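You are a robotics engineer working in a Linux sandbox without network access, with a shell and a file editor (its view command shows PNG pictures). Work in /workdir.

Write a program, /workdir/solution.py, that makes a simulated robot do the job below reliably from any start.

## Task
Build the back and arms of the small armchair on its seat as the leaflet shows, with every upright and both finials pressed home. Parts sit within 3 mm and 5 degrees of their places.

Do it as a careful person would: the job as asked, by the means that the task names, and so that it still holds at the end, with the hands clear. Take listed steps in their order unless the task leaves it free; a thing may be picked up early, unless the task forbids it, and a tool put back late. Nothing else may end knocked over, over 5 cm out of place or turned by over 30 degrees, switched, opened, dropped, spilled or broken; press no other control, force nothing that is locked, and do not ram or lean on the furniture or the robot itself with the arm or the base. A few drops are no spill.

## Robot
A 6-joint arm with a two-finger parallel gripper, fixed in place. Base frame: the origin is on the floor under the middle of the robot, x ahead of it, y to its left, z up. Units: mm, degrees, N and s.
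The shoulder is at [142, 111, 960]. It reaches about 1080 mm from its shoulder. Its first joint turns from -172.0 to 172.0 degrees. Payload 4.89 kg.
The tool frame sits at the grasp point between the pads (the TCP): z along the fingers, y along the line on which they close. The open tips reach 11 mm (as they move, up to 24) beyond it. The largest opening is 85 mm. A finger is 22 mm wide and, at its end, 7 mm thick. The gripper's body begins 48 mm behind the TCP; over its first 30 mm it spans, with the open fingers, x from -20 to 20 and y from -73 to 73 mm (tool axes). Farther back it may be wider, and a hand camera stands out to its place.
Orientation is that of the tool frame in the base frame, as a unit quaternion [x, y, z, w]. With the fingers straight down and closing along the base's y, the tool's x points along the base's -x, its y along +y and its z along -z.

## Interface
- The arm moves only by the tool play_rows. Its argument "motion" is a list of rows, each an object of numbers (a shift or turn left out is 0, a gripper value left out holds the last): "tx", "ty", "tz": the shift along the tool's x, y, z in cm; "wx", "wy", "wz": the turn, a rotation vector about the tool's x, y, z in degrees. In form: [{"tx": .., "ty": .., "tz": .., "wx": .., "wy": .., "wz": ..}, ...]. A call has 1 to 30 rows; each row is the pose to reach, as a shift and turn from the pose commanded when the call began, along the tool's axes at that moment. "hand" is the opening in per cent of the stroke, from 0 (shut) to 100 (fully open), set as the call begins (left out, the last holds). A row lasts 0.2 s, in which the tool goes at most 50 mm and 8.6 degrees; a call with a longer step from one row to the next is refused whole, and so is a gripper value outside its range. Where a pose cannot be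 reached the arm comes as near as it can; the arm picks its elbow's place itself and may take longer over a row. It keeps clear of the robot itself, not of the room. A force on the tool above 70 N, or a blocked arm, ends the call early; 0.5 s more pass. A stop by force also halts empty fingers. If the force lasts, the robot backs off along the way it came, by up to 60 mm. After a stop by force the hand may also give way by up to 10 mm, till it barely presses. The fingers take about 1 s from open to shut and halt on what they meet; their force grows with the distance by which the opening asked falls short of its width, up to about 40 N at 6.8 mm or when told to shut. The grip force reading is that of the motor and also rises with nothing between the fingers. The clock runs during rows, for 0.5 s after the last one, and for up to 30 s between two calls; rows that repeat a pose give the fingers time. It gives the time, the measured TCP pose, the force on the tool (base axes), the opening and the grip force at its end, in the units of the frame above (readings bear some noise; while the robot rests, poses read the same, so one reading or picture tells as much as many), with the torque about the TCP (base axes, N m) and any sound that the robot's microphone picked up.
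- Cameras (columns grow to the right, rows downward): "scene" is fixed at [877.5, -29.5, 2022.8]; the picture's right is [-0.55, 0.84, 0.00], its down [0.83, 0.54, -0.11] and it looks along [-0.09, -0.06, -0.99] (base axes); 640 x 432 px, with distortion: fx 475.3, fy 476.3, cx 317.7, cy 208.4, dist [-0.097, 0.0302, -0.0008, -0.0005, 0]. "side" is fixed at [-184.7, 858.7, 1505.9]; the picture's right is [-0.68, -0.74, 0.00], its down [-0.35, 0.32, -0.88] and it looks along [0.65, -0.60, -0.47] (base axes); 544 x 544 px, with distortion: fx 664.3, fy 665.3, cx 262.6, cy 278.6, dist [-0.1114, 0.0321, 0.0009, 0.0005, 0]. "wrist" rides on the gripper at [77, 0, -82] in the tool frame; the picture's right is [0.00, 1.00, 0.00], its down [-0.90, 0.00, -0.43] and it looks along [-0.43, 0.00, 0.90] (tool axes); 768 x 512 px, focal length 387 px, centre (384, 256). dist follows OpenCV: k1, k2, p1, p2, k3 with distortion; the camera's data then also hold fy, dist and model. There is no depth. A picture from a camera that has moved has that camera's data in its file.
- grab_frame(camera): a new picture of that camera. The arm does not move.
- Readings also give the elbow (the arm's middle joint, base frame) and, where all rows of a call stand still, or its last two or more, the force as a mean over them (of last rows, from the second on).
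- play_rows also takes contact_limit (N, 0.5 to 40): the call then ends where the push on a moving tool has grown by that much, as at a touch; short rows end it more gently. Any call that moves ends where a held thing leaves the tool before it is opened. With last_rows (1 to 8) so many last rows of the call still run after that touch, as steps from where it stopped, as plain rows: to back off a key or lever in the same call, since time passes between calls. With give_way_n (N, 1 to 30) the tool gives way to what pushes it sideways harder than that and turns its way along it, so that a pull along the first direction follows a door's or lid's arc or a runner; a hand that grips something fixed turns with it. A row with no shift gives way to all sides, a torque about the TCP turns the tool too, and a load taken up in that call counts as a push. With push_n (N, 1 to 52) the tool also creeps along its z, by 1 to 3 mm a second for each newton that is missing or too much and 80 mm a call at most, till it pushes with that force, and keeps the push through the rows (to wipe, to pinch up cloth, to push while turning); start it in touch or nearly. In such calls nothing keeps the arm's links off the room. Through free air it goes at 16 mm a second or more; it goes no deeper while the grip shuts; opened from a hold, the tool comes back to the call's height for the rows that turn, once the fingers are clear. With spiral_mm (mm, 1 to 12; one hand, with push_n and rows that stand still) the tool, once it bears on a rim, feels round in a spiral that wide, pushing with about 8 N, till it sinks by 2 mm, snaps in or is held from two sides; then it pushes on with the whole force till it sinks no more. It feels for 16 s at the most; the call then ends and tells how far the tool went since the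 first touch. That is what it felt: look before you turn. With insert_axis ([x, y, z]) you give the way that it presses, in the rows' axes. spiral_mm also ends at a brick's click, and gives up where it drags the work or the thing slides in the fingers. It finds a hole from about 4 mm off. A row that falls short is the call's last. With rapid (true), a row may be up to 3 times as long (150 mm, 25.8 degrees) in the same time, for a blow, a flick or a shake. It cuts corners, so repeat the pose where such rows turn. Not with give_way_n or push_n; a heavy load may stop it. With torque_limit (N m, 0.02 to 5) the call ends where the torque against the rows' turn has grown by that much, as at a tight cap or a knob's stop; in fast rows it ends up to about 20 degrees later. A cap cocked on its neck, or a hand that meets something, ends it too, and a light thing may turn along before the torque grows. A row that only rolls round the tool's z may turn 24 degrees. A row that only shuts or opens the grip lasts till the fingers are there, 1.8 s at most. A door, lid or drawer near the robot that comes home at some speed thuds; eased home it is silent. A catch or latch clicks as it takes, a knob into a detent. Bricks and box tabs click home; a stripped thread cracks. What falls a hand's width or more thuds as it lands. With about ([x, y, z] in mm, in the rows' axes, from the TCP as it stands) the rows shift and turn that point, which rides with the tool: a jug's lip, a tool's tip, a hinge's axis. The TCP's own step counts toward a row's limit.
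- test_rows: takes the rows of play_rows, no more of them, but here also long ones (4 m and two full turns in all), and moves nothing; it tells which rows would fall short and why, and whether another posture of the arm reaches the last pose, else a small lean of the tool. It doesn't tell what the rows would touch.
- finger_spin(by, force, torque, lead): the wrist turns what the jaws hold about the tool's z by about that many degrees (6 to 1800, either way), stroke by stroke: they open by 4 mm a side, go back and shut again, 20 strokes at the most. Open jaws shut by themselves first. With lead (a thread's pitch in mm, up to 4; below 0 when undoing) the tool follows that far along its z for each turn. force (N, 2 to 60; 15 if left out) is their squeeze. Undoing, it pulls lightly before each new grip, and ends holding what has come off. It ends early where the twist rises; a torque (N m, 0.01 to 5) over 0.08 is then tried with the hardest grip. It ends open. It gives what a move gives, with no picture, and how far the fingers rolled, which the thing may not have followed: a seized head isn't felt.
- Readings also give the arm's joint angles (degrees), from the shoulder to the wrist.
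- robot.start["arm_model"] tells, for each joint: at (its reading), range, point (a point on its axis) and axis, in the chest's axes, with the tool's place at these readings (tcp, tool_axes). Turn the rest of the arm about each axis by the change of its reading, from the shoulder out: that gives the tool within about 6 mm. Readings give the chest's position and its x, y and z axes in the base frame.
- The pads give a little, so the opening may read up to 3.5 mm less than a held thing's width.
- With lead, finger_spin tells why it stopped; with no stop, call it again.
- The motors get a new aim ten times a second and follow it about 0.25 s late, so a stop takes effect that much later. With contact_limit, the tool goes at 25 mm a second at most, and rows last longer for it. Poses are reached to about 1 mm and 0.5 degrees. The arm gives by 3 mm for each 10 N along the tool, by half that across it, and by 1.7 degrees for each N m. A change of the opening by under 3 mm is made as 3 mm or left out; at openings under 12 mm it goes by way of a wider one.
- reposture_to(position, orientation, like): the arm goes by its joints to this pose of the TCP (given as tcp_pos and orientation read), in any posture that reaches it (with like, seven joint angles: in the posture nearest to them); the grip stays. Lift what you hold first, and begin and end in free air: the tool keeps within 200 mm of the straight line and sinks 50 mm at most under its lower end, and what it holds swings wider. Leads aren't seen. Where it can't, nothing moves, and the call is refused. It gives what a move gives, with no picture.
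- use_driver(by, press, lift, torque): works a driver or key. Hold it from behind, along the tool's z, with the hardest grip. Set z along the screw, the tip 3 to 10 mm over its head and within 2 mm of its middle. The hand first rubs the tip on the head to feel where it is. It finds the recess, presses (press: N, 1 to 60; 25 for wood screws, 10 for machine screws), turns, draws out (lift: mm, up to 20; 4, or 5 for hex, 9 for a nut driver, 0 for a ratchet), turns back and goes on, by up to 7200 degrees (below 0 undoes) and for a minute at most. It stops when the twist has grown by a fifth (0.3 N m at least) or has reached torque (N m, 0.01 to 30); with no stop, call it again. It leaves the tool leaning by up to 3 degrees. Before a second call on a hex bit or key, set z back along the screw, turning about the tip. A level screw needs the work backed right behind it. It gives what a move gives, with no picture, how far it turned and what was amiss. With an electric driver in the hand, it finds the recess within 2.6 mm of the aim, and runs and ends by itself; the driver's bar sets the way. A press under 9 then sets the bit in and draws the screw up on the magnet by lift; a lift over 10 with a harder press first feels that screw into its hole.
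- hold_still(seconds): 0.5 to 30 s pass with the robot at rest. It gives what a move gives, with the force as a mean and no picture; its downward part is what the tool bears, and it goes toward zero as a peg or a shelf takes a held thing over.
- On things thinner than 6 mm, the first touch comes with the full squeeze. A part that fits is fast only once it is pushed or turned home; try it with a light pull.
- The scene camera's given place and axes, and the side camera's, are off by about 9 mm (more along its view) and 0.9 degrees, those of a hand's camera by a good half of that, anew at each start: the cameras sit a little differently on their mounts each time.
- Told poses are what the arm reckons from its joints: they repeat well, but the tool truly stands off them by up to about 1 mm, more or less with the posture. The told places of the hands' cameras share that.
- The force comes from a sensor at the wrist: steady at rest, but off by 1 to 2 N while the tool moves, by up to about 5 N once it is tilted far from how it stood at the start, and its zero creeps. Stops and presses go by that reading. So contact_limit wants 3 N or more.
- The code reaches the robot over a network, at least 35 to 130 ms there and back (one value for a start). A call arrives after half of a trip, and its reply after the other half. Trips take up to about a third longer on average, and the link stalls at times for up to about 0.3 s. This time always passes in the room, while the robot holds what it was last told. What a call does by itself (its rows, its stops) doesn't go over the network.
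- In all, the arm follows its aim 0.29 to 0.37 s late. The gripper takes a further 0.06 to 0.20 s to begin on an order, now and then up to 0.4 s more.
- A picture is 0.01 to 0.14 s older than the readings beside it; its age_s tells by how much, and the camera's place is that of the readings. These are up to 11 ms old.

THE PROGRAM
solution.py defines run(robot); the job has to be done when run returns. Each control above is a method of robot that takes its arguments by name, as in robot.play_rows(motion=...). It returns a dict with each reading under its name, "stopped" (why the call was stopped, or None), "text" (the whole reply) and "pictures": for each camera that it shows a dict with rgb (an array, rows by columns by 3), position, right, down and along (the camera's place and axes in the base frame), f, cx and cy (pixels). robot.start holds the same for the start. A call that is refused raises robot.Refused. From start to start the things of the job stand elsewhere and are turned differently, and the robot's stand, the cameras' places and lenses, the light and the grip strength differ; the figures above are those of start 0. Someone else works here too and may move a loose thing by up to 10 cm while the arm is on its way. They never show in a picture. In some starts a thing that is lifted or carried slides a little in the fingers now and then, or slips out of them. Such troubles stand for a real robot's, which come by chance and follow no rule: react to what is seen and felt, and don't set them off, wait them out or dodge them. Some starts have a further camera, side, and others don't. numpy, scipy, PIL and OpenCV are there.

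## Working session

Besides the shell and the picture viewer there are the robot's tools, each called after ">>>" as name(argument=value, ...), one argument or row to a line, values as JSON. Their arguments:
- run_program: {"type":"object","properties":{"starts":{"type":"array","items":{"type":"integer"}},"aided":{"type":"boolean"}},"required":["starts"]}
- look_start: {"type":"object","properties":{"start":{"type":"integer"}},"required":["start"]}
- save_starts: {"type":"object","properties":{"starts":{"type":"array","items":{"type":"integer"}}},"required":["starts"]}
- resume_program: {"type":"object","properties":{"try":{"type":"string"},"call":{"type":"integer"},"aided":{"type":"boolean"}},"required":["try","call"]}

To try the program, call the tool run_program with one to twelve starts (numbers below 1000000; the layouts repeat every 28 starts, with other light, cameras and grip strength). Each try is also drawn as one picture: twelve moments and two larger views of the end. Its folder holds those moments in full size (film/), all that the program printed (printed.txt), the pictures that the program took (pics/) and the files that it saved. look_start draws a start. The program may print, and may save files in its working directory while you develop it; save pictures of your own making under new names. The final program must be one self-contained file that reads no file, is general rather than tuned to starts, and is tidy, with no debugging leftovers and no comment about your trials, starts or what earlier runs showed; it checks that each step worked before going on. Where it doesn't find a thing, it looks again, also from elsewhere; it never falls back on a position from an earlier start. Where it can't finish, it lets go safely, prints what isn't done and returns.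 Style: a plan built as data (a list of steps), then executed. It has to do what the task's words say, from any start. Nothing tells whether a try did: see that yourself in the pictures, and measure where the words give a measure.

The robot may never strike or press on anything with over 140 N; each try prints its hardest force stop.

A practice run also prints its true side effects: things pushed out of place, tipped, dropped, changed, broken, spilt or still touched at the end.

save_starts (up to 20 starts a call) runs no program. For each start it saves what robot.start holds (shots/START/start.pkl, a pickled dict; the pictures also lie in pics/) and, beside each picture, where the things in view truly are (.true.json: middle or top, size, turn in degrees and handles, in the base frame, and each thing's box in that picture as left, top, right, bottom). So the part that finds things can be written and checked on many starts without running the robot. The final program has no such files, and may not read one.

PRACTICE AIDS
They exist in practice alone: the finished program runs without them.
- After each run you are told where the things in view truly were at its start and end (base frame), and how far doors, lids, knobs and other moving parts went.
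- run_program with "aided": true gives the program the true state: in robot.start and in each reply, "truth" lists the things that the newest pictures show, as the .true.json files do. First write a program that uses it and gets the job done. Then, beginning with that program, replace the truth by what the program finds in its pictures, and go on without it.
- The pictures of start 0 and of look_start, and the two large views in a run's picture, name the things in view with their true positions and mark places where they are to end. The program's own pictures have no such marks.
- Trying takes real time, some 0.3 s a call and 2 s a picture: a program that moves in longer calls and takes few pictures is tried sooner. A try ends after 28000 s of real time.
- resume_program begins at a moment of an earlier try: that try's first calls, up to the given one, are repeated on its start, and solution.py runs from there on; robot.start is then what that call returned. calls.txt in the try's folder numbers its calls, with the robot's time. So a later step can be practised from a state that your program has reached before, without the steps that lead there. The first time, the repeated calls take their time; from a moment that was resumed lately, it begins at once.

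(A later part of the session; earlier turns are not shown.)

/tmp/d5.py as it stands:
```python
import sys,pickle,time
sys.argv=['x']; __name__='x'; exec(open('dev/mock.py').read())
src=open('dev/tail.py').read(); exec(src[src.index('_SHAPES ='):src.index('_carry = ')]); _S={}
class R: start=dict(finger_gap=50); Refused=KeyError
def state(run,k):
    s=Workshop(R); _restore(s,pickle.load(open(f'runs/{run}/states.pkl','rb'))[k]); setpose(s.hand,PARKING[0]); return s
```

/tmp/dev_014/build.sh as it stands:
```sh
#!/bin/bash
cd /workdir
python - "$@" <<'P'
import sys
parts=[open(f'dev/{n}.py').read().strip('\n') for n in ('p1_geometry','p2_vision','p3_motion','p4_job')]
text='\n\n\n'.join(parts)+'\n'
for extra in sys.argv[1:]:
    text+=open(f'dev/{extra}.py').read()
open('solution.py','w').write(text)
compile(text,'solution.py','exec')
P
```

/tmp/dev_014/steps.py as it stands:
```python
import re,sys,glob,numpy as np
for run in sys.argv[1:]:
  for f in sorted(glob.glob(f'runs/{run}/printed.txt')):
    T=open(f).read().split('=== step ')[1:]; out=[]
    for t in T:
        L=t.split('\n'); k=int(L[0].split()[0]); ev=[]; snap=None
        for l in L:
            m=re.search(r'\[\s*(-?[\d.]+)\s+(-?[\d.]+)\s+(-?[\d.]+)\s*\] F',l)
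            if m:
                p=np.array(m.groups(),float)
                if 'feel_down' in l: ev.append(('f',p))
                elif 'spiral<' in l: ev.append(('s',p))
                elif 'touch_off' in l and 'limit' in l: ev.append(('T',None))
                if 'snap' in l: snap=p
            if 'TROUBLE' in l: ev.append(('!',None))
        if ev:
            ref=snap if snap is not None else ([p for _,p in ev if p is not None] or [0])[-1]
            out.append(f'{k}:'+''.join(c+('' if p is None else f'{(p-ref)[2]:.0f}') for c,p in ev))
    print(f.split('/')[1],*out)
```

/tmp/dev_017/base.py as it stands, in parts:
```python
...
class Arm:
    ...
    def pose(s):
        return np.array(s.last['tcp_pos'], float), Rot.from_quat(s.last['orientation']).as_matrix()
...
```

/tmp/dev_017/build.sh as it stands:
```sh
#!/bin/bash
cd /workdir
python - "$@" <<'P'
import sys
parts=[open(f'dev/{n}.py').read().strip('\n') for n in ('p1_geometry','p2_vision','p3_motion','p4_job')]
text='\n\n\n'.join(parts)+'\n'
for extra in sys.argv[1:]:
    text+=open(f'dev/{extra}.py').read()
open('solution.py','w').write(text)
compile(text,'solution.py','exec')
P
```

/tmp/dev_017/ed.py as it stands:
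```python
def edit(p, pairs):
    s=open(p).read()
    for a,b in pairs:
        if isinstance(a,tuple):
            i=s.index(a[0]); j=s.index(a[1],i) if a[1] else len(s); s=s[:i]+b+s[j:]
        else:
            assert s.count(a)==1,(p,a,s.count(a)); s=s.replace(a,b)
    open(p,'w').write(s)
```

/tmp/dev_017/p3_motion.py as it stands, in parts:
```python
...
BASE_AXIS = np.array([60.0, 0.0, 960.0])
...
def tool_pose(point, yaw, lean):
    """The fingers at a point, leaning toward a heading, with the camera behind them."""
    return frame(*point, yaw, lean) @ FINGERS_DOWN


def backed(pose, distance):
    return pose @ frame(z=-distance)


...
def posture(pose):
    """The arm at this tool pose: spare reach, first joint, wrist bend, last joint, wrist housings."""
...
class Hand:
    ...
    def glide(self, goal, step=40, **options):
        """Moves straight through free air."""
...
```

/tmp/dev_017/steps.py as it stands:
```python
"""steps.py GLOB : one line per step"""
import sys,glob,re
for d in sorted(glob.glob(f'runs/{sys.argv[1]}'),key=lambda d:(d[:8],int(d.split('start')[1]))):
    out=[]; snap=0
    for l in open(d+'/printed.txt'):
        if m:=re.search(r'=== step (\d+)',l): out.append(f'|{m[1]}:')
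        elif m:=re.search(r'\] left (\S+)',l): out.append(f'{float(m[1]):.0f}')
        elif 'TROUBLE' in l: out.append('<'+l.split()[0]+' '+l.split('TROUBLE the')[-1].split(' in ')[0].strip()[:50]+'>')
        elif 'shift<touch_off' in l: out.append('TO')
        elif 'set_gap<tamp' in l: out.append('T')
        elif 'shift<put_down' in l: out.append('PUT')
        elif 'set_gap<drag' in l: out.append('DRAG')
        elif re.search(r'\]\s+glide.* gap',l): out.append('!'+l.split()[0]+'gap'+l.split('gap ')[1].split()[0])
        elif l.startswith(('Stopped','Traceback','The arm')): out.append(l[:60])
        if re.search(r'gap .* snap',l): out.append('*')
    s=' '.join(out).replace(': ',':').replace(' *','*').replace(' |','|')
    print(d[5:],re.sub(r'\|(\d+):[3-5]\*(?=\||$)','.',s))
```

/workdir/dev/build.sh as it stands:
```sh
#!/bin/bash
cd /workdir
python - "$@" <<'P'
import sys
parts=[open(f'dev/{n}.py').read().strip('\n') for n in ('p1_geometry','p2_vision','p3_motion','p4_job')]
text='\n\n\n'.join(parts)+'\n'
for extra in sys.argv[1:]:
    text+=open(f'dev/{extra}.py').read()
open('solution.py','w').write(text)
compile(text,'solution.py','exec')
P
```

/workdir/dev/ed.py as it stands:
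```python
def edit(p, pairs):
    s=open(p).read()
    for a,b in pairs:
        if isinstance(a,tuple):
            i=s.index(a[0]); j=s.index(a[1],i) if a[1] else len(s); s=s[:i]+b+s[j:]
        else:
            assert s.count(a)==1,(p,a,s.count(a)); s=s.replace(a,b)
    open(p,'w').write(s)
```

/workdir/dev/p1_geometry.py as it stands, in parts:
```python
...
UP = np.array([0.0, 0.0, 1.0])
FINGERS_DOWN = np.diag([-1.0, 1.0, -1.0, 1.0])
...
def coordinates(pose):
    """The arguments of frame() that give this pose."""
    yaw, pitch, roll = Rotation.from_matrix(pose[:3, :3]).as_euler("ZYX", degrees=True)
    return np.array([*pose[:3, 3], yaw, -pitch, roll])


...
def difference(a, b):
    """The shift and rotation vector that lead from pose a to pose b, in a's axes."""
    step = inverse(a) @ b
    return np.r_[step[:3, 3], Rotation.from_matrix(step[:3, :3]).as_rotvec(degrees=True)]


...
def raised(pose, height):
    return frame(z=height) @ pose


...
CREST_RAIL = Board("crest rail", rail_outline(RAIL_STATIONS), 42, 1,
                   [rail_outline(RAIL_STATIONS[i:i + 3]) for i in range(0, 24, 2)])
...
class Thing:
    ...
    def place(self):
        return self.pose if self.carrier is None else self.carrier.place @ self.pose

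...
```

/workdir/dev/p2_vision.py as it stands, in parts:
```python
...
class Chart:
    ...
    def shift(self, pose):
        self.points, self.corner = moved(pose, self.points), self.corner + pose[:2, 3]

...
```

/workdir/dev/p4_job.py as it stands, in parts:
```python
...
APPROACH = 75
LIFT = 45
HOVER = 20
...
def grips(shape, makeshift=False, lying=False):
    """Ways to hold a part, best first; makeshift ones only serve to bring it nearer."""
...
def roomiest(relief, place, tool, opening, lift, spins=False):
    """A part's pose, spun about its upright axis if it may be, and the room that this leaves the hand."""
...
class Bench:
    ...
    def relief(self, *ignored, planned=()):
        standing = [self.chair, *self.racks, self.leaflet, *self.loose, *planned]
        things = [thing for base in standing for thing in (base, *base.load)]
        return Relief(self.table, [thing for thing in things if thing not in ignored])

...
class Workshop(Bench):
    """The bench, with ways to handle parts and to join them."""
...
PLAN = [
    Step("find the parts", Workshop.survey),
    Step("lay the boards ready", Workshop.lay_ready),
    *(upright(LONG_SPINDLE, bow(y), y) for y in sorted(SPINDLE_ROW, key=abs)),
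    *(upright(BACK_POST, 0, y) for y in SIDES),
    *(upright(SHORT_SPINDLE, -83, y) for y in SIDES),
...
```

View /workdir/start0/pics/000_scene.png

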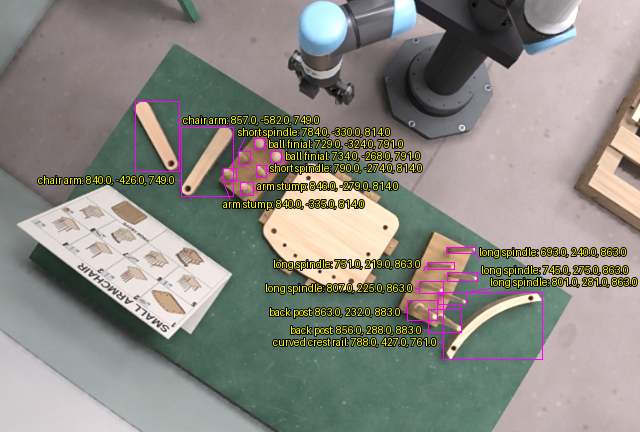

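```bash
cd /workdir; cat > /tmp/d7.py <<'E'
exec(open('/tmp/d5.py').read())
s=state('019_start0',15); step=PLAN[15]; part=s.loose[0]; home=s.chair.place@step.place; relief=s.relief(part)
print(coordinates(home), coordinates(part.pose))
for g in grips(CREST_RAIL):
    c=coordinates(g.pose@FINGERS_DOWN)
    tool=home@g.pose
    top=raised(tool,step.depth+HOVER)
    print(c[[1,3,4]].round(), 'reach home %.0f top %.0f backed %.0f'%(posture(tool)[0],posture(top)[0],posture(backed(tool,APPROACH))[0]), 'bend %.0f roll %.0f'%posture(top)[2:4], roomiest(relief,home,g.entry,g.opening,step.depth+HOVER)[1], roomiest(relief,part.pose,g.entry,g.opening,LIFT)[1])
E
python /tmp/d7.py; python /tmp/d6.py
```

```text
[898. -52. 962.   0.  -0.   0.] [ 792.  432.  740. -116.   -0.    0.]
[  0. -90.  -0.] reach home 12 top -17 backed -17 bend 90 roll 78 0 12
[ 0. 90. -0.] reach home 12 top -17 backed -17 bend 90 roll -102 0 12
[ -2. -90. -15.] reach home 5 top -24 backed -26 bend 76 roll 73 0 12
[  2.  90. -15.] reach home 16 top -12 backed -12 bend 105 roll -98 0 12
[  2. -90.  15.] reach home 16 top -12 backed -12 bend 105 roll 82 0 12
[-2. 90. 15.] reach home 5 top -24 backed -26 bend 76 roll -107 0 12
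[-15. -93.  -0.] reach home 11 top -18 backed -18 bend 90 roll 80 0 12
[-15.  87.  -0.] reach home 11 top -18 backed -18 bend 90 roll -100 0 12
[ 15. -87.  -0.] reach home 13 top -16 backed -16 bend 90 roll 76 0 12
[15. 93. -0.] reach home 13 top -16 backed -16 bend 90 roll -104 0 12
[ -3. -90. -30.] reach home -2 top -30 backed -34 bend 62 roll 67 0 12
[  3.  90. -30.] reach home 21 top -5 backed -6 bend 120 roll -95 0 0
[-17. -93. -15.] reach home 7 top -22 backed -23 bend 75 roll 75 0 12
[-13.  87. -15.] reach home 13 top -15 backed -15 bend 105 roll -96 0 12
[-13. -93.  15.] reach home 13 top -15 backed -15 bend 105 roll 84 0 12
[-17.  87.  15.] reach home 7 top -22 backed -23 bend 75 roll -105 0 12
[ 13. -87. -15.] reach home 3 top -25 backed -28 bend 76 roll 71 0 12
[ 17.  93. -15.] reach home 20 top -8 backed -7 bend 105 roll -101 0 12
[ 17. -87.  15.] reach home 20 top -8 backed -7 bend 105 roll 79 0 12
[13. 93. 15.] reach home 3 top -25 backed -28 bend 76 roll -109 0 12
[-30. -96.  -0.] reach home 11 top -18 backed -18 bend 90 roll 82 0 12
[-30.  84.  -0.] reach home 11 top -18 backed -18 bend 90 roll -98 0 12
[ -3. -90. -45.] reach home -11 top -36 backed -45 bend 50 roll 59 0 12
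[  3.  90. -45.] reach home 27 top 4 backed 0 bend 135 roll -91 0 0
[ 30. -84.  -0.] reach home 14 top -15 backed -15 bend 90 roll 73 0 12
[30. 96. -0.] reach home 14 top -15 backed -15 bend 90 roll -107 0 12
[-18. -93. -30.] reach home 3 top -25 backed -29 bend 62 roll 69 0 12
[-12.  87. -30.] reach home 16 top -10 backed -12 bend 120 roll -92 0 0
[ 12. -87. -30.] reach home -6 top -34 backed -40 bend 62 roll 65 0 12
[ 18.  93. -30.] reach home 27 top 1 backed 2 bend 120 roll -97 0 0
[-32. -96. -15.] reach home 10 top -19 backed -20 bend 75 roll 77 0 12
[-28.  84. -15.] reach home 11 top -18 backed -19 bend 105 roll -94 0 12
[-28. -96.  15.] reach home 11 top -18 backed -19 bend 105 roll 86 0 12
[-32.  84.  15.] reach home 10 top -19 backed -20 bend 75 roll -103 0 12
[ 28. -84. -15.] reach home 3 top -26 backed -29 bend 76 roll 69 0 12
[ 32.  96. -15.] reach home 24 top -4 backed -2 bend 105 roll -103 0 0
[ 32. -84.  15.] reach home 24 top -4 backed -2 bend 105 roll 77 0 0
[28. 96. 15.] reach home 3 top -26 backed -29 bend 76 roll -111 0 12
[-18. -93. -45.] reach home -4 top -29 backed -36 bend 49 roll 61 0 12
[-12.  87. -45.] reach home 19 top -4 backed -9 bend 135 roll -88 0 0
[ 12. -87. -45.] reach home -17 top -43 backed -53 bend 50 roll 56 0 12
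[ 18.  93. -45.] reach home 35 top 12 backed 11 bend 135 roll -94 0 0
[-33. -96. -30.] reach home 8 top -20 backed -22 bend 61 roll 71 0 12
[-27.  84. -30.] reach home 11 top -15 backed -19 bend 120 roll -90 0 12
[ 27. -84. -30.] reach home -10 top -37 backed -44 bend 63 roll 63 0 12
[ 33.  96. -30.] reach home 34 top 8 backed 10 bend 120 roll -100 0 0
[-33. -96. -45.] reach home 4 top -21 backed -27 bend 48 roll 64 0 12
[-27.  84. -45.] reach home 12 top -12 backed -19 bend 135 roll -85 0 0
[ 27. -84. -45.] reach home -23 top -48 backed -60 bend 51 roll 54 0 12
[ 33.  96. -45.] reach home 43 top 21 backed 21 bend 135 roll -97 0 0
[] [ 792.  432.  740. -116.   -0.    0.] [898. -52.]
302
172 0.15242505073547363
```

```bash
cd /workdir; cat > dev/x_reach.py <<'E'
def _run(robot):
    s = Workshop(robot); h = s.hand
    h.glide(raised(h.place, 110))
    h.glide(tool_pose((600, 0, 1130), 90, 0))
    for x in (820, 840, 846, 850, 852, 854, 856, 858, 862):
        g = tool_pose((x, 0, 1130), 90, 0)
        try:
            h.glide(g, 12)
        except Trouble as e:
            print(e)
        print(x, "spare %.1f" % posture(g)[0], difference(h.place, g).round(2), h.reading.get("joint angles"), h.reading["text"][:150].replace("\n", " "))
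        before = h.place
        h.shift(-8 * UP, 1.2, limit=5); print("   down", difference(before, h.place).round(2), h.force)
        h.shift(8 * UP, 1.2, limit=5); print("   up", difference(before, h.place).round(2), h.force)
    h.glide(tool_pose((600, 0, 1130), 0, 0))
    for b in (0, 60, -60):
      h.glide(tool_pose((500, 0, 1130), 0, 0))
      for r in (450, 400, 370, 340, 310, 280):
        g = tool_pose(BASE_AXIS + (r * np.cos(np.radians(b)), r * np.sin(np.radians(b)), 170), b, 0)
        try:
            h.glide(g)
        except Trouble as e:
            print(e)
        print(b, r, "spare %.1f" % posture(g)[0], difference(h.place, g).round(2)[:3], h.reading["text"][:100].replace("\n", " "))
E
dev/build.sh tail x_reach; for i in $(seq 0 27); do echo -n "$i: "; cat runs/*_start$i/printed.txt 2>/dev/null | grep calibrated | tail -1 | sed -E 's/.*\] \[([^]]*)\].*/\1/' ; done
```

```text
0: 897.91, -51.51, 740.49, 0.02, -0.0, 0.0
1: 797.7, -49.53, 740.98, -0.13, -0.0, 0.0
2: 847.12, -0.56, 740.81, -0.07, -0.0, 0.0
3: 747.76, -50.67, 740.0, 0.07, -0.0, 0.0
4: 847.13, -49.84, 740.22, 0.02, -0.0, 0.0
5: 797.87, 49.91, 739.69, -0.08, -0.0, 0.0
6: 798.15, -101.08, 739.94, -0.01, -0.0, 0.0
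7: 897.9, -50.0, 740.31, -0.15, -0.0, 0.0
8: 797.9, -99.1, 740.71, 0.16, -0.0, 0.0
9: 797.39, 0.01, 739.36, 0.16, -0.0, 0.0
10: 797.92, -149.31, 739.37, 0.11, -0.0, 0.0
11: 897.77, -149.03, 740.09, 0.18, -0.0, 0.0
12: 847.03, -101.36, 741.2, -0.21, -0.0, 0.0
13: 847.67, 50.67, 740.77, 0.21, -0.0, 0.0
14: 799.02, -99.94, 739.59, -0.03, -0.0, 0.0
15: 848.03, -0.55, 739.21, -0.04, -0.0, 0.0
16: 897.07, -150.1, 740.22, 0.01, -0.0, 0.0
17: 847.69, -100.3, 740.03, 0.02, -0.0, 0.0
18: 797.3, 0.04, 740.04, 0.02, -0.0, 0.0
19: 848.17, 0.86, 740.44, 0.15, -0.0, 0.0
20: 747.39, 0.46, 740.11, 0.35, -0.0, 0.0
21: 897.54, -100.78, 739.91, -0.16, -0.0, 0.0
22: 897.15, -100.38, 739.41, -0.16, -0.0, 0.0
23: 748.21, -49.76, 741.1, 0.25, -0.0, 0.0
24: 748.66, -150.11, 740.8, -0.04, -0.0, 0.0
25: 798.63, 50.0, 740.52, 0.09, -0.0, 0.0
26: 847.8, -98.72, 740.73, 0.07, -0.0, 0.0
27: 797.37, 49.45, 740.1, 0.17, -0.0, 0.0
```

>>> run_program(
  starts=[0],
  aided=true,
)

```text
start 0: the program ran to its end; ended at 125 s after 52 calls; force stops 0; side effects: none; picture: runs/020_start0/film.png
truly, at the start (base frame, mm): chair arm middle [840.0, -426.0, 749.0], turned -90.0 degrees; chair arm middle [857.0, -582.0, 749.0], turned -28.0 degrees; curved crest rail middle [788.0, 427.0, 761.0], turned 154.0 degrees; back post middle [856.0, 288.0, 883.0], turned -83.0 degrees; back post middle [863.0, 232.0, 883.0], turned -83.0 degrees; long spindle middle [801.0, 281.0, 863.0], turned -83.0 degrees; long spindle middle [807.0, 225.0, 863.0], turned -83.0 degrees; long spindle middle [745.0, 275.0, 863.0], turned -83.0 degrees; long spindle middle [751.0, 219.0, 863.0], turned -83.0 degrees; long spindle middle [693.0, 240.0, 863.0], turned -83.0 degrees; arm stump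 middle [846.0, -279.0, 814.0], turned -96.0 degrees; arm stump middle [840.0, -335.0, 814.0], turned -96.0 degrees; short spindle middle [790.0, -274.0, 814.0], turned -96.0 degrees; short spindle middle [784.0, -330.0, 814.0], turned -96.0 degrees; ball finial middle [734.0, -268.0, 791.0], turned -96.0 degrees; ball finial middle [729.0, -324.0, 791.0], turned -96.0 degrees
truly, at the end (base frame, mm): chair arm middle [840.0, -426.0, 749.0], turned -90.0 degrees; chair arm middle [857.0, -582.0, 749.0], turned -28.0 degrees; curved crest rail middle [788.0, 427.0, 761.0], turned 154.0 degrees; back post middle [856.0, 288.0, 883.0], turned -83.0 degrees; back post middle [863.0, 232.0, 883.0], turned -83.0 degrees; long spindle middle [801.0, 281.0, 863.0], turned -83.0 degrees; long spindle middle [807.0, 225.0, 863.0], turned -83.0 degrees; long spindle middle [745.0, 275.0, 863.0], turned -83.0 degrees; long spindle middle [751.0, 219.0, 863.0], turned -83.0 degrees; long spindle middle [693.0, 240.0, 863.0], turned -83.0 degrees; arm stump middle [846.0, -279.0, 814.0], turned -96.0 degrees; arm stump middle [840.0, -335.0, 814.0], turned -96.0 degrees; short spindle middle [790.0, -274.0, 814.0], turned -96.0 degrees; short spindle middle [784.0, -330.0, 814.0], turned -96.0 degrees; ball finial middle [734.0, -268.0, 791.0], turned -96.0 degrees; ball finial middle [729.0, -324.0, 791.0], turned -96.0 degrees
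121.2 tcp_pos: [230.6, -294.6, 1129.7] orientation: [0.501, 0.866, -0.001, -0.002] contact_for
-60 310 spare 367.7 [-0.3 -0.1  0.4] time: 122.9 tcp_pos: [214.9, -268.2, 1130.4] orientation: [0.501, 0.866, -0.001, -0.002] contact_for
-60 280 spare 380.1 [ 0.9  0.5 -0. ] time: 124.5 tcp_pos: [200.0, -243.5, 1130.0] orientation: [0.501, 0.866, 0.001, 0.004] contact_force
.                                                                                                                                                                                                                                                                                                                                                                                                                                                                                                                                                                                                                                                                                                                            
.                                                                                                                                                                                                                                                                                                                                                                                                                                                                                                                                                                                                                                                                                                                            
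.                                                                                                                                                                                                                                                                                                                                                                                                                                                                                                                                                                                                                                                                                                                            
calls 52 real 43 cpu 1
```

```bash
cd /workdir; grep -v '^\.' runs/020_start0/printed.txt | grep -v 'shift<' | cut -c1-150 | sed 's/time:.*//'
```

```text
820 spare 48.9 [ 0.5  0.3 -0.3 -0.2  0.   0.2] [-10.1, 38.4, 0.0, 40.1, 78.5, 90.0, -100.3] 
   down [ 0.2  0.2  7.4 -0.  -0.   0. ] [0.1 0.2 0.7]
   up [ 0.2  0.6 -0.2 -0.  -0.   0. ] [-0.1  1.  -0.5]
840 spare 31.7 [-0.2  0.  -0.4  0.2  0.4 -0.3] [-10.0, 43.2, 0.0, 31.7, 74.6, 89.6, -99.7] 
   down [ 0.1  0.1  7.7 -0.  -0.  -0. ] [-0.1  0.1 -0.1]
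   up [-0.3  0.3 -0.2 -0.  -0.  -0. ] [-0.6 -0.1 -1.1]
846 spare 26.5 [-0.6  0.1  0.2 -0.2  0.   0.2] [-9.8, 44.5, 0.0, 29.3, 73.9, 90.0, -100.0] 
   down [-0.1 -0.1  8.  -0.  -0.   0. ] [ 0.3 -0.2 -0.1]
   up [-0.2 -0.1  0.  -0.  -0.   0. ] [-0.1 -0.2 -1.3]
850 spare 23.1 [-0.   0.6  0.1  0.4 -0.2  0.2] [-9.7, 46.3, 0.0, 26.1, 72.1, 90.3, -99.8] 
   down [-0.   0.2  7.5  0.1  0.1  0. ] [-0.2 -0.  -0.9]
   up [-0.2  0.2  0.4  0.   0.  -0. ] [-0.3  0.3 -0.9]
852 spare 21.3 [-0.1 -0.2  0.9 -0.2  0.   0.2] [-9.8, 46.1, 0.0, 26.5, 72.6, 90.0, -99.9] 
   down [ 0.3  0.2  8.3 -0.  -0.   0. ] [-0.3 -0.1 -0.2]
   up [ 0.2  0.2  0.3 -0.  -0.   0. ] [-0.3 -0.8 -0.3]
854 spare 19.6 [-0.  -0.2 -0.4 -0.2  0.  -0.3] [-9.7, 46.7, 0.0, 25.5, 72.3, 90.0, -99.4] 
   down [-0.5 -0.8  7.7  0.  -0.   0. ] [-0.6  0.4  0.2]
   up [-0.2 -0.8  0.   0.  -0.   0. ] [ 0.5  1.3 -1.1]
856 spare 17.9 [-0.2  0.   0.5 -0.2  0.   0.2] [-9.7, 47.3, 0.0, 24.2, 71.6, 90.0, -99.9] 
   down [ 0.1 -0.1  8.1 -0.  -0.   0. ] [-0.8  0.2 -0. ]
   up [-0.   0.   0.3 -0.  -0.   0. ] [-0.   0.2 -0.7]
858 spare 16.1 [ 0.8 -0.5 -0.6 -0.2  0.   0.2] [-9.6, 47.8, 0.0, 23.5, 71.4, 90.0, -99.8] 
   down [ 0.  -0.2  7.3 -0.  -0.   0. ] [-0.7  0.6  0.6]
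   up [ 0.2  0.1 -0.4 -0.  -0.   0. ] [-0.2  0.3 -0.3]
862 spare 12.6 [-0.3 -0.1  0.2  0.5  0.2 -0.3] [-9.6, 50.4, 0.0, 18.4, 68.2, 90.0, -99.3] 
   down [0.1 0.  7.8 0.  0.  0. ] [ 0.1 -0.  -0. ]
   up [-0.1 -0.4 -0.3  0.   0.   0. ] [-0.5  0.3 -0.5]
0 450 spare 289.4 [-0.4  0.6 -0.2] 
0 400 spare 320.7 [-0.  -0.5  0.3] 
0 370 spare 337.8 [ 0.7  0.1 -0.2] 
0 340 spare 353.6 [-0.5  0.2  0.1] 
0 310 spare 367.7 [-0.1 -0.3 -0.3] 
0 280 spare 380.1 [ 0.3 -0.3  0.5] 
60 450 spare 289.4 [ 0.2 -0.1  1.1] 
60 400 spare 320.7 [-0.1  0.6 -0.4] 
[42]    glide<_run<run  [ 248.2  326.9 1129.9] F [ 0.6  0.4 -1. ] M0.11 gap 85.0 0.1   
tcp_pos: [248.2, 326.9, 1129.9]
orientation: [-0.501, 0.865, 0.0, 0.001]
contact_force: [0.6, 0.4, -1.0]
moment: [-0.05, 0.1, -0.01]
finger_gap: 85.0
finger_force: 0.1
joint angles: [39.2, -19.2, 0.0, 107.7, 88.6, 89.9, -21.0]
elbow: [-53
60 370 spare 337.8 [ 7.2 -0.4 -0.1] 
[43]    glide<_run<run  [ 248.2  327.  1129.9] F [ 0.3  0.4 -0.9] M0.07 gap 85.0 0.1   
tcp_pos: [248.2, 327.0, 1129.9]
orientation: [-0.502, 0.865, 0.0, 0.001]
contact_force: [0.3, 0.4, -0.9]
moment: [-0.04, 0.06, -0.01]
finger_gap: 85.0
finger_force: 0.1
joint angles: [39.2, -19.2, 0.0, 107.6, 88.5, 89.9, -21.0]
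elbow: [-5
[43] TROUBLE the hand fell short of its goal in glide<_run<run<_run_code
the hand fell short of its goal
60 340 spare 353.6 [37.3 -0.3 -0.2] 
[44]    glide<_run<run  [ 248.2  327.  1129.9] F [ 0.4  0.5 -0.9] M0.09 gap 85.0 0.0   
tcp_pos: [248.2, 327.0, 1129.9]
orientation: [-0.502, 0.865, 0.0, 0.001]
contact_force: [0.4, 0.5, -0.9]
moment: [-0.06, 0.07, -0.01]
finger_gap: 85.0
finger_force: 0.0
joint angles: [39.2, -19.2, 0.0, 107.6, 88.5, 89.9, -21.0]
elbow: [-5
[44] TROUBLE the hand fell short of its goal in glide<_run<run<_run_code
the hand fell short of its goal
60 310 spare 367.7 [67.3 -0.2 -0.2] 
[45]    glide<_run<run  [ 248.2  327.  1129.9] F [ 0.2  0.3 -1. ] M0.06 gap 85.0 0.1   
tcp_pos: [248.2, 327.0, 1129.9]
orientation: [-0.502, 0.865, 0.0, 0.001]
contact_force: [0.2, 0.3, -1.0]
moment: [-0.03, 0.05, 0.0]
finger_gap: 85.0
finger_force: 0.1
joint angles: [39.2, -19.2, 0.0, 107.6, 88.5, 89.9, -21.0]
elbow: [-53.
[45] TROUBLE the hand fell short of its goal in glide<_run<run<_run_code
the hand fell short of its goal
60 280 spare 380.1 [97.3 -0.1 -0.3] 
-60 450 spare 289.4 [-0.3  0.1  0.4] 
-60 400 spare 320.7 [-0.5  0.1 -0.5] 
-60 370 spare 337.8 [-0.2  0.7  0.5] 
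-60 340 spare 353.6 [ 0.4 -0.5 -0.3] 
-60 310 spare 367.7 [-0.3 -0.1  0.4] 
-60 280 spare 380.1 [ 0.9  0.5 -0. ] 
calls 52 real 43 cpu 1
```

```bash
cd /workdir; python - <<'E'
import sys; sys.path.insert(0,'dev')
from ed import edit
edit('dev/x_reach.py',[("(820, 840, 846, 850, 852, 854, 856, 858, 862)","(862, 866, 868, 870, 872, 873, 874, 875, 876, 878)"),(("    h.glide(tool_pose((600, 0, 1130), 0, 0))",None),""),(', h.reading["text"][:150].replace("\\n", " ")','')])
E
dev/build.sh tail x_reach
```

```text
(no output)
```

>>> run_program(
  starts=[7],
  aided=true,
)

```text
start 7: the program ran to its end; ended at 87 s after 33 calls; force stops 0; side effects: none; picture: runs/021_start7/film.png
truly, at the start (base frame, mm): chair arm middle [791.0, -418.0, 749.0], turned -90.0 degrees; chair arm middle [791.0, -499.0, 749.0], turned -86.0 degrees; curved crest rail middle [916.0, 348.0, 761.0], turned -176.0 degrees; back post middle [885.0, 219.0, 883.0], turned -92.0 degrees; back post middle [883.0, 163.0, 883.0], turned -92.0 degrees; long spindle middle [829.0, 222.0, 863.0], turned -92.0 degrees; long spindle middle [827.0, 166.0, 863.0], turned -92.0 degrees; long spindle middle [773.0, 224.0, 863.0], turned -92.0 degrees; long spindle middle [771.0, 168.0, 863.0], turned -92.0 degrees; long spindle middle [716.0, 198.0, 863.0], turned -92.0 degrees; arm stump middle [918.0, -288.0, 814.0], turned -95.0 degrees; arm stump middle [913.0, -344.0, 814.0], turned -95.0 degrees; short spindle middle [862.0, -283.0, 814.0], turned -95.0 degrees; short spindle middle [858.0, -339.0, 814.0], turned -95.0 degrees; ball finial middle [807.0, -279.0, 791.0], turned -95.0 degrees; ball finial middle [802.0, -335.0, 791.0], turned -95.0 degrees
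truly, at the end (base frame, mm): chair arm middle [791.0, -418.0, 749.0], turned -90.0 degrees; chair arm middle [791.0, -499.0, 749.0], turned -86.0 degrees; curved crest rail middle [916.0, 348.0, 761.0], turned -176.0 degrees; back post middle [885.0, 219.0, 883.0], turned -92.0 degrees; back post middle [883.0, 163.0, 883.0], turned -92.0 degrees; long spindle middle [829.0, 222.0, 863.0], turned -92.0 degrees; long spindle middle [827.0, 166.0, 863.0], turned -92.0 degrees; long spindle middle [773.0, 224.0, 863.0], turned -92.0 degrees; long spindle middle [771.0, 168.0, 863.0], turned -92.0 degrees; long spindle middle [716.0, 198.0, 863.0], turned -92.0 degrees; arm stump middle [918.0, -288.0, 814.0], turned -95.0 degrees; arm stump middle [913.0, -344.0, 814.0], turned -95.0 degrees; short spindle middle [862.0, -283.0, 814.0], turned -95.0 degrees; short spindle middle [858.0, -339.0, 814.0], turned -95.0 degrees; ball finial middle [807.0, -279.0, 791.0], turned -95.0 degrees; ball finial middle [802.0, -335.0, 791.0], turned -95.0 degrees
 [-9.3, 58.0, 0.0, 3.6, 61.8, 90.2, -99.4]
[32]    shift<_run<run {'contact_limit': 5} [ 878.1   -0.3 1122.3] F [ 0.2 -0.1  0.1] M0.03 gap 85.3 0.1   
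   down [ 0.9 -1.2  7.6 -0.2 -0.5 -0. ] [ 0.2 -0.1  0.1]
[33]    shift<_run<run {'contact_limit': 5} [ 876.6    0.  1129.5] F [-0.   0.1 -0.3] M0.03 gap 85.3 0.0   
   up [ 0.6  0.3  0.4 -0.1 -0.4  0. ] [-0.   0.1 -0.3]
.                                                                                                                                                                                                                                                                                                                                                                                                                                                                                                                                                                                                                                                                                                                            
.                                                                                                                                                                                                                                                                                                                                                                                                                                                                                                                                                                                                                                                                                                                            
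.                                                                                                                                                                                                                                                                                                                                                                                                                                                                                                                                                                                                                                                                                                                            
calls 33 real 34 cpu 1
```

```bash
cd /workdir; grep -v '^\.' runs/021_start7/printed.txt | grep -E 'spare|down|up|TROUB' | cut -c1-150 | sed 's/time:.*//'
```

```text
862 spare 12.6 [ 0.1  0.1 -0.2  0.4  0.1  0. ] [-9.6, 50.3, 0.0, 18.6, 68.5, 90.0, -99.6]
   down [ 0.1 -0.1  7.5 -0.  -0.  -0. ] [0.2 0.1 0.3]
   up [ 0.1  0.  -0.3 -0.  -0.  -0. ] [0.1 0.2 0.1]
866 spare 9.1 [ 0.4 -0.3 -0.3 -0.3 -0.2  0. ] [-9.5, 50.4, 0.0, 18.7, 69.3, 90.1, -99.5]
   down [ 0.3  0.2  7.9  0.   0.  -0. ] [ 0.3 -0.1  0.5]
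   up [ 0.1 -0.  -0.4  0.   0.  -0. ] [ 0.   0.1 -0.2]
868 spare 7.4 [-0.1 -0.1 -0.1 -0.2  0.3  0. ] [-9.6, 51.8, 0.0, 15.9, 67.7, 89.7, -99.6]
   down [ 0.1 -0.2  8.2  0.  -0.   0. ] [0.1 0.2 0.5]
   up [-0.1 -0.3  0.1  0.  -0.   0. ] [ 0.2  0.1 -0.1]
870 spare 5.6 [-0.8  0.3 -0.3  0.2 -0.4  0. ] [-9.4, 53.5, 0.0, 12.6, 66.0, 90.4, -99.5]
   down [-0.9  0.6  7.6  0.   0.   0. ] [ 0.3 -0.   0. ]
   up [-0.9  0.4 -0.3  0.   0.   0. ] [ 0.2  0.  -0.4]
872 spare 3.9 [-0.1 -0.2  0.1  0.   0.2  0. ] [-9.6, 54.1, 0.0, 11.4, 65.4, 89.8, -99.6]
   down [-0.3 -0.7  8.3  0.   0.   0. ] [ 0.1 -0.2 -0.1]
   up [ 0.1 -0.1  0.8  0.   0.   0. ] [ 0.2  0.3 -0.2]
873 spare 3.0 [-0.7  0.2  0.6  0.   0.2  0. ] [-9.6, 55.4, 0.0, 8.7, 64.0, 89.8, -99.6]
   down [-0.1 -0.4  7.7  0.   0.   0. ] [ 0.6 -0.2  0.2]
   up [-0.2 -0.5  0.2  0.   0.   0. ] [ 0.4 -0.  -0.3]
874 spare 2.2 [-0.5 -0.3  0.5  0.   0.2  0. ] [-9.6, 55.6, 0.0, 8.4, 63.9, 89.8, -99.6]
   down [-1.   0.5  7.7  0.2  0.3 -0. ] [0.3 0.2 0.3]
   up [-0.8  0.1  0.3  0.2  0.3 -0. ] [ 0.3 -0.1 -0.1]
875 spare 1.3 [-0.3 -0.1  0.2  0.   0.2  0. ] [-9.5, 56.7, 0.0, 6.2, 62.8, 89.8, -99.6]
   down [0.2 0.  8.3 0.  0.  0. ] [ 0.5 -0.1  0.3]
   up [-0.2  0.1  0.2 -0.1 -0.1  0. ] [ 0.5  0.1 -0.4]
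876 spare 0.4 [ 0.3 -0.1  0.  -0.2 -0.2  0. ] [-9.4, 56.5, 0.0, 6.7, 63.4, 90.2, -99.4]
   down [ 0.2  0.3  7.7 -0.1  0.1 -0. ] [ 0.5 -0.5  0. ]
   up [ 0.2 -0.2  0.1 -0.1  0.1 -0. ] [ 0.2  0.  -0.6]
878 spare -1.4 [ 0.6 -1.1 -0.1 -0.1 -0.2  0. ] [-9.3, 58.0, 0.0, 3.6, 61.8, 90.2, -99.4]
   down [ 0.9 -1.2  7.6 -0.2 -0.5 -0. ] [ 0.2 -0.1  0.1]
   up [ 0.6  0.3  0.4 -0.1 -0.4  0. ] [-0.   0.1 -0.3]
```

```bash
cd /workdir; for d in runs/01[4-9]_*; do awk -v d=${d#runs/} '/=== step/{st=$4} /see_in_hand/{ if (match($0,/moved \[[^]]*\]/)) { s=substr($0,RSTART+7,RLENGTH-8); n=split(s,a," "); if (a[3]<-4 || a[3]>4) print d, "step", st, $1, "inhand", a[1],a[2],a[3],a[4],a[5],a[6]} } /^\[[0-9]+\] +(glide|shift).*(left the tool|leaves|slipped|thud)/{print d,"step",st,substr($0,1,220)} ' $d/printed.txt; done | sed -E 's/ +/ /g' | cut -c1-230; python dev/steps.py '019_*' | cut -c1-400
```

```text
014_start0 step 15 [490] inhand -0.1 5.7 5.2 -0.7 -0.2 -0.2
014_start0 step 15 [498] inhand -0.5 3.6 5.6 -0.6 -0.1 -0.2
014_start11 step 16 [552] inhand 1.2 0.3 5.4 0. 0. 0.
014_start15 step 8 [306] inhand 1.5 -2.8 5.6 -1.3 -0.9 -0.
014_start3 step 13 [502] inhand -0.5 -0.5 5.1 -0. -1.3 0.
014_start3 step 14 [526] inhand -0. -0.4 4.8 -0. -1.1 0.1
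014_start4 step 6 [231] inhand -1.1 1.4 -7.8 0.3 0.5 0.
014_start6 step 7 [303] inhand 3.2 -3.3 6. -1.5 -1.8 -0.
014_start6 step 7 [314] inhand 1.4 -1.5 5. -0.6 -0.9 0.
014_start7 step 13 [443] inhand -1.5 0.2 -6. 0. 2.3 0.
014_start7 step 15 [521] inhand -0.5 3. 6.6 -0.2 -0. -0.1
014_start8 step 6 [231] inhand -1.9 0.9 -9.9 0.4 0.8 -0.
014_start8 step 8 [331] inhand -0.5 3.3 6.5 1.3 0. -0.
014_start9 step 12 [481] inhand 3.4 -0.4 -14.4 -0.2 -2.5 -0.
014_start9 step 14 [555] inhand -0.8 -0.3 4.1 0. -0.8 0.1
017_start14 step 14 [426] inhand -0.9 0.4 -13.4 -0. 0.3 -0.1
017_start16 step 14 [429] inhand -0.7 -0.1 -6.2 -0. 2.9 -0.
017_start17 step 13 [385] inhand -0.5 0. -4.3 -0. 2. -0.
017_start18 step 14 [413] inhand -0.5 0.2 5. -0. -2.3 -0.
017_start19 step 14 [407] inhand -1.1 0.1 -6.8 0. 3.2 -0.
017_start19 step 15 [483] glide<travel<enter [ 770.2 52. 1072.1] F [ 1. -0.1 -1.4] M0.10 gap 20.8 32.5 pop, thud 
017_start7 step 13 [379] inhand -0.4 0.1 -4.1 0. 1.9 -0.1
017_start7 step 14 [401] glide<travel<enter [ 753.6 -501.7 831. ] F [-0.3 0.1 -0.5] M0.06 gap 5.7 1.7 stopped in row 4: the held thing left the tool; the commanded pose is now the measured one 
017_start8 step 13 [480] inhand 0.2 0.4 5.5 0. -2.5 -0.3
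017_start8 step 15 [532] inhand 0.4 0.5 -19.9 1.3 0.1 0.
017_start8 step 15 [574] inhand 0.7 0.3 -7. 0.5 0.1 -0.1
019_start0 step 15 [515] shift<drag<fetch [568.7 381.4 804.4] F [-1. 0.7 1.3] M0.14 gap 14.3 0.1 thud, thud 
019_start1 step 13 [407] inhand -2.3 -0. -12.9 -0. 4.8 -0.1
019_start19 step 2 [56] inhand -2.5 1.7 -5. 0.3 1.4 -0.
019_start19 step 4 [134] inhand 7. 0.3 -127.8 -0. -4. -0.
019_start2 step 15 [448] inhand 0.4 -0. -16.1 -0. 0.1 -0.1
019_start2 step 15 [483] inhand 0.3 -0.5 -10.7 -0.9 0. 0.2
019_start21 step 2 [78] inhand -6.9 1.6 -31.4 0.2 3.9 -0.
019_start21 step 2 [80] inhand -7.8 -0.2 -80. -0.1 4.4 0.
019_start23 step 6 [176] inhand 14.7 -0. -62.7 0.1 -8.4 0.
019_start25 step 14 [394] shift<take<fetch {'contact_limit': 7} [ 754. -506.9 809.7] F [-0.2 0.3 -0.3] M0.04 gap 14.8 1.8 stopped in row 16: the held thing left the tool; the commanded pose is now the measured one 
019_start25 step 14 [418] inhand -1.5 -0.2 -4.6 0. 2.1 0.
019_start27 step 12 [344] inhand -1.3 -0.5 -6.2 -0.1 0.7 0.
019_start0 |0:|1:|2:11*|3:14 11*.|5:11*....|10:11*|11:11*|12:11*|13:(-1.,0.2) L-11 1|14:(-1.,-0.1) DRAG DRAG L-10 -0|15:(-0.1,-0.6) (-0.2,0.1) DRAG DRAG DRAG DRAG <[522] crest rail isn't where it was seen> ![525]gap14.3 <[525] [525] TROUBLE a move was refused (row 1 steps fart> ![528]gap14.3 <[528] [528] TROUBLE a move was refused (row 1 steps fart> ![531]gap14.3 <[531] [531] TROUBLE a move was re
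019_start1 |0:|1:|2:11*|3:11*|4:11*|5:10*.|7:11*.|9:10*.|11:10*|12:13 5*|13:(-0.1,0.6) L-22 -2|14:(-1.5,0.9) L-9 2|15:(-1.6,1.2) (-0.4,-0.1) L-10 0|16:(-1.1,-0.4) 0*|17:(-2.2,-1.2) 0*
019_start2 |0:|1:.|3:11*.|5:11*|6:11*|7:11*|8:![224]gap23.2 10*...|12:11*|13:(-1.1,-0.1) ![355]gap51.2 <[355] hand was stopped> (-1.,-0.) L-10 1|14:(-1.6,0.7) L-10 -0|15:(-0.7,-0.2) (-0.7,0.6) <[448] crest rail has slid> PUT (-0.6,-0.1) (-0.5,0.6) <[483] crest rail has slid> PUT (-0.9,-0.2) (-0.5,0.7) L-12 1|16:(-1.5,0.3) 1*|17:(-0.4,0.1) 0*
019_start11 |0:|1:|2:![54]gap14.3 5*|3:11*...|7:13 5*...|11:11*|12:11*|13:(-0.8,0.4) L-10 0|14:(-0.4,0.4) DRAG DRAG DRAG L-12 0|15:(-0.8,-1.1) (-0.9,-0.8) PUT PUT L-11 0|16:(-0.8,1.9) 1*|17:(-2.2,1.6) 1*
019_start19 |0:|1:|2:TO 5*|3:11*|4:![129]gap22.1 ![130]gap10.2 <[132] long spindle doesn't sit right> <[134] long spindle doesn't sit right> PUT <[154] long spindle isn't where it was> <[164] long spindle isn't where it was> <[174] long spindle isn't where it was> <[182] long spindle isn't where it was seen> <[190] long spindle isn't where it was seen> Stopped, as the long spindle isn't where it w
019_start20 |0:|1:|2:6*|3:10*|4:11*|5:11*|6:11*|7:11*|8:14 11*..|11:11*|12:11*|13:(-2.2,-1.3 s0.83) (-1.5,-1.7) L-10 1|14:(0.4,-1.6) L-11 0|15:(-0.9,-0.2) (1.1,-0.9) L-10 0|16:(-0.6,-1.7) 8 (-1.4,-3.3 s0.74) 7 -0*|17:(-1.2,-1.4) 0*
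019_start21 |0:|1:PUT PUT|2:![75]gap16.5 ![76]gap11.5 <[78] long spindle doesn't sit right> <[80] long spindle doesn't sit right> PUT 11*|3:10*|4:12*.|6:16 12*|7:11*|8:12*.|10:10*.|12:10*|13:(-0.3,0.3) L-11 1|14:(-1.1,0.2) L-10 0|15:(-0.9,-0.1) (-0.1,0.3) PUT PUT L-10 0|16:![576]gap26.3 (-1.5,-0.6) 1*|17:(-1.6,-1.4) 1*
019_start23 |0:|1:|2:11*|3:11*..|6:![172]gap11.6 <[174] hand fell short of its goal> <[176] long spindle doesn't sit right> <[180] hand fell short of its goal> <[189] long spindle isn't where it was seen> <[199] long spindle isn't where it was seen> <[209] long spindle isn't where it was seen> <[219] long spindle isn't where it was seen> Stopped, as the long spindle isn't where it was seen. Not do
019_start24 |0:|1:|2:10*|3:![89]gap13.9 5*.|5:11*..|8:11*.|10:10*|11:11*|12:10*|13:(-1.6,0.1) (-1.,-0.2) L-10 0|14:(-0.9,0.7) L-10 0|15:(-2.4,1.3) (0.2,1.) L-11 -0|16:![528]gap26.4 (-0.9,0.1) 1*|17:(-0.9,-0.1) 1*
019_start25 |0:|1:|2:11*|3:11*.|5:11*.|7:![191]gap23.1 12*|8:11*|9:11*|10:11*|11:10*|12:10*|13:(-2.2,-1.4) L-12 2|14:(-0.6,-0.2) <[394] chair arm doesn't come free> (-0.3,-0.) L-12 2|15:(1.,-0.5) (0.4,-0.7) L-11 0|16:(-0.4,1.1) 1*|17:(-0.5,0.9) 0*
019_start26 |0:|1:PUT PUT.|3:11*|4:11*|5:11*.|7:11*|8:11*|9:10*|10:10*.|12:11*|13:(-1.6,-0.1) L-10 1|14:(-1.,0.4) L-10 0|15:(-1.,-0.1) (0.3,-0.3) L-8 0|16:(-1.8,1.) 2*|17:(-1.4,-0.5) 0*
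019_start27 |0:|1:|2:11*.|4:11*..|7:11*|8:12*|9:11*|10:11*|11:10*|12:![341]gap17.7 TO 10*|13:(-2.,-0.) L-10 -0|14:(0.2,-0.8) L-11 -0|15:(0.6,-1.2) (0.1,1.2) L-10 1|16:(-1.7,-0.9) 0*|17:(-0.3,-0.4) 0*
```

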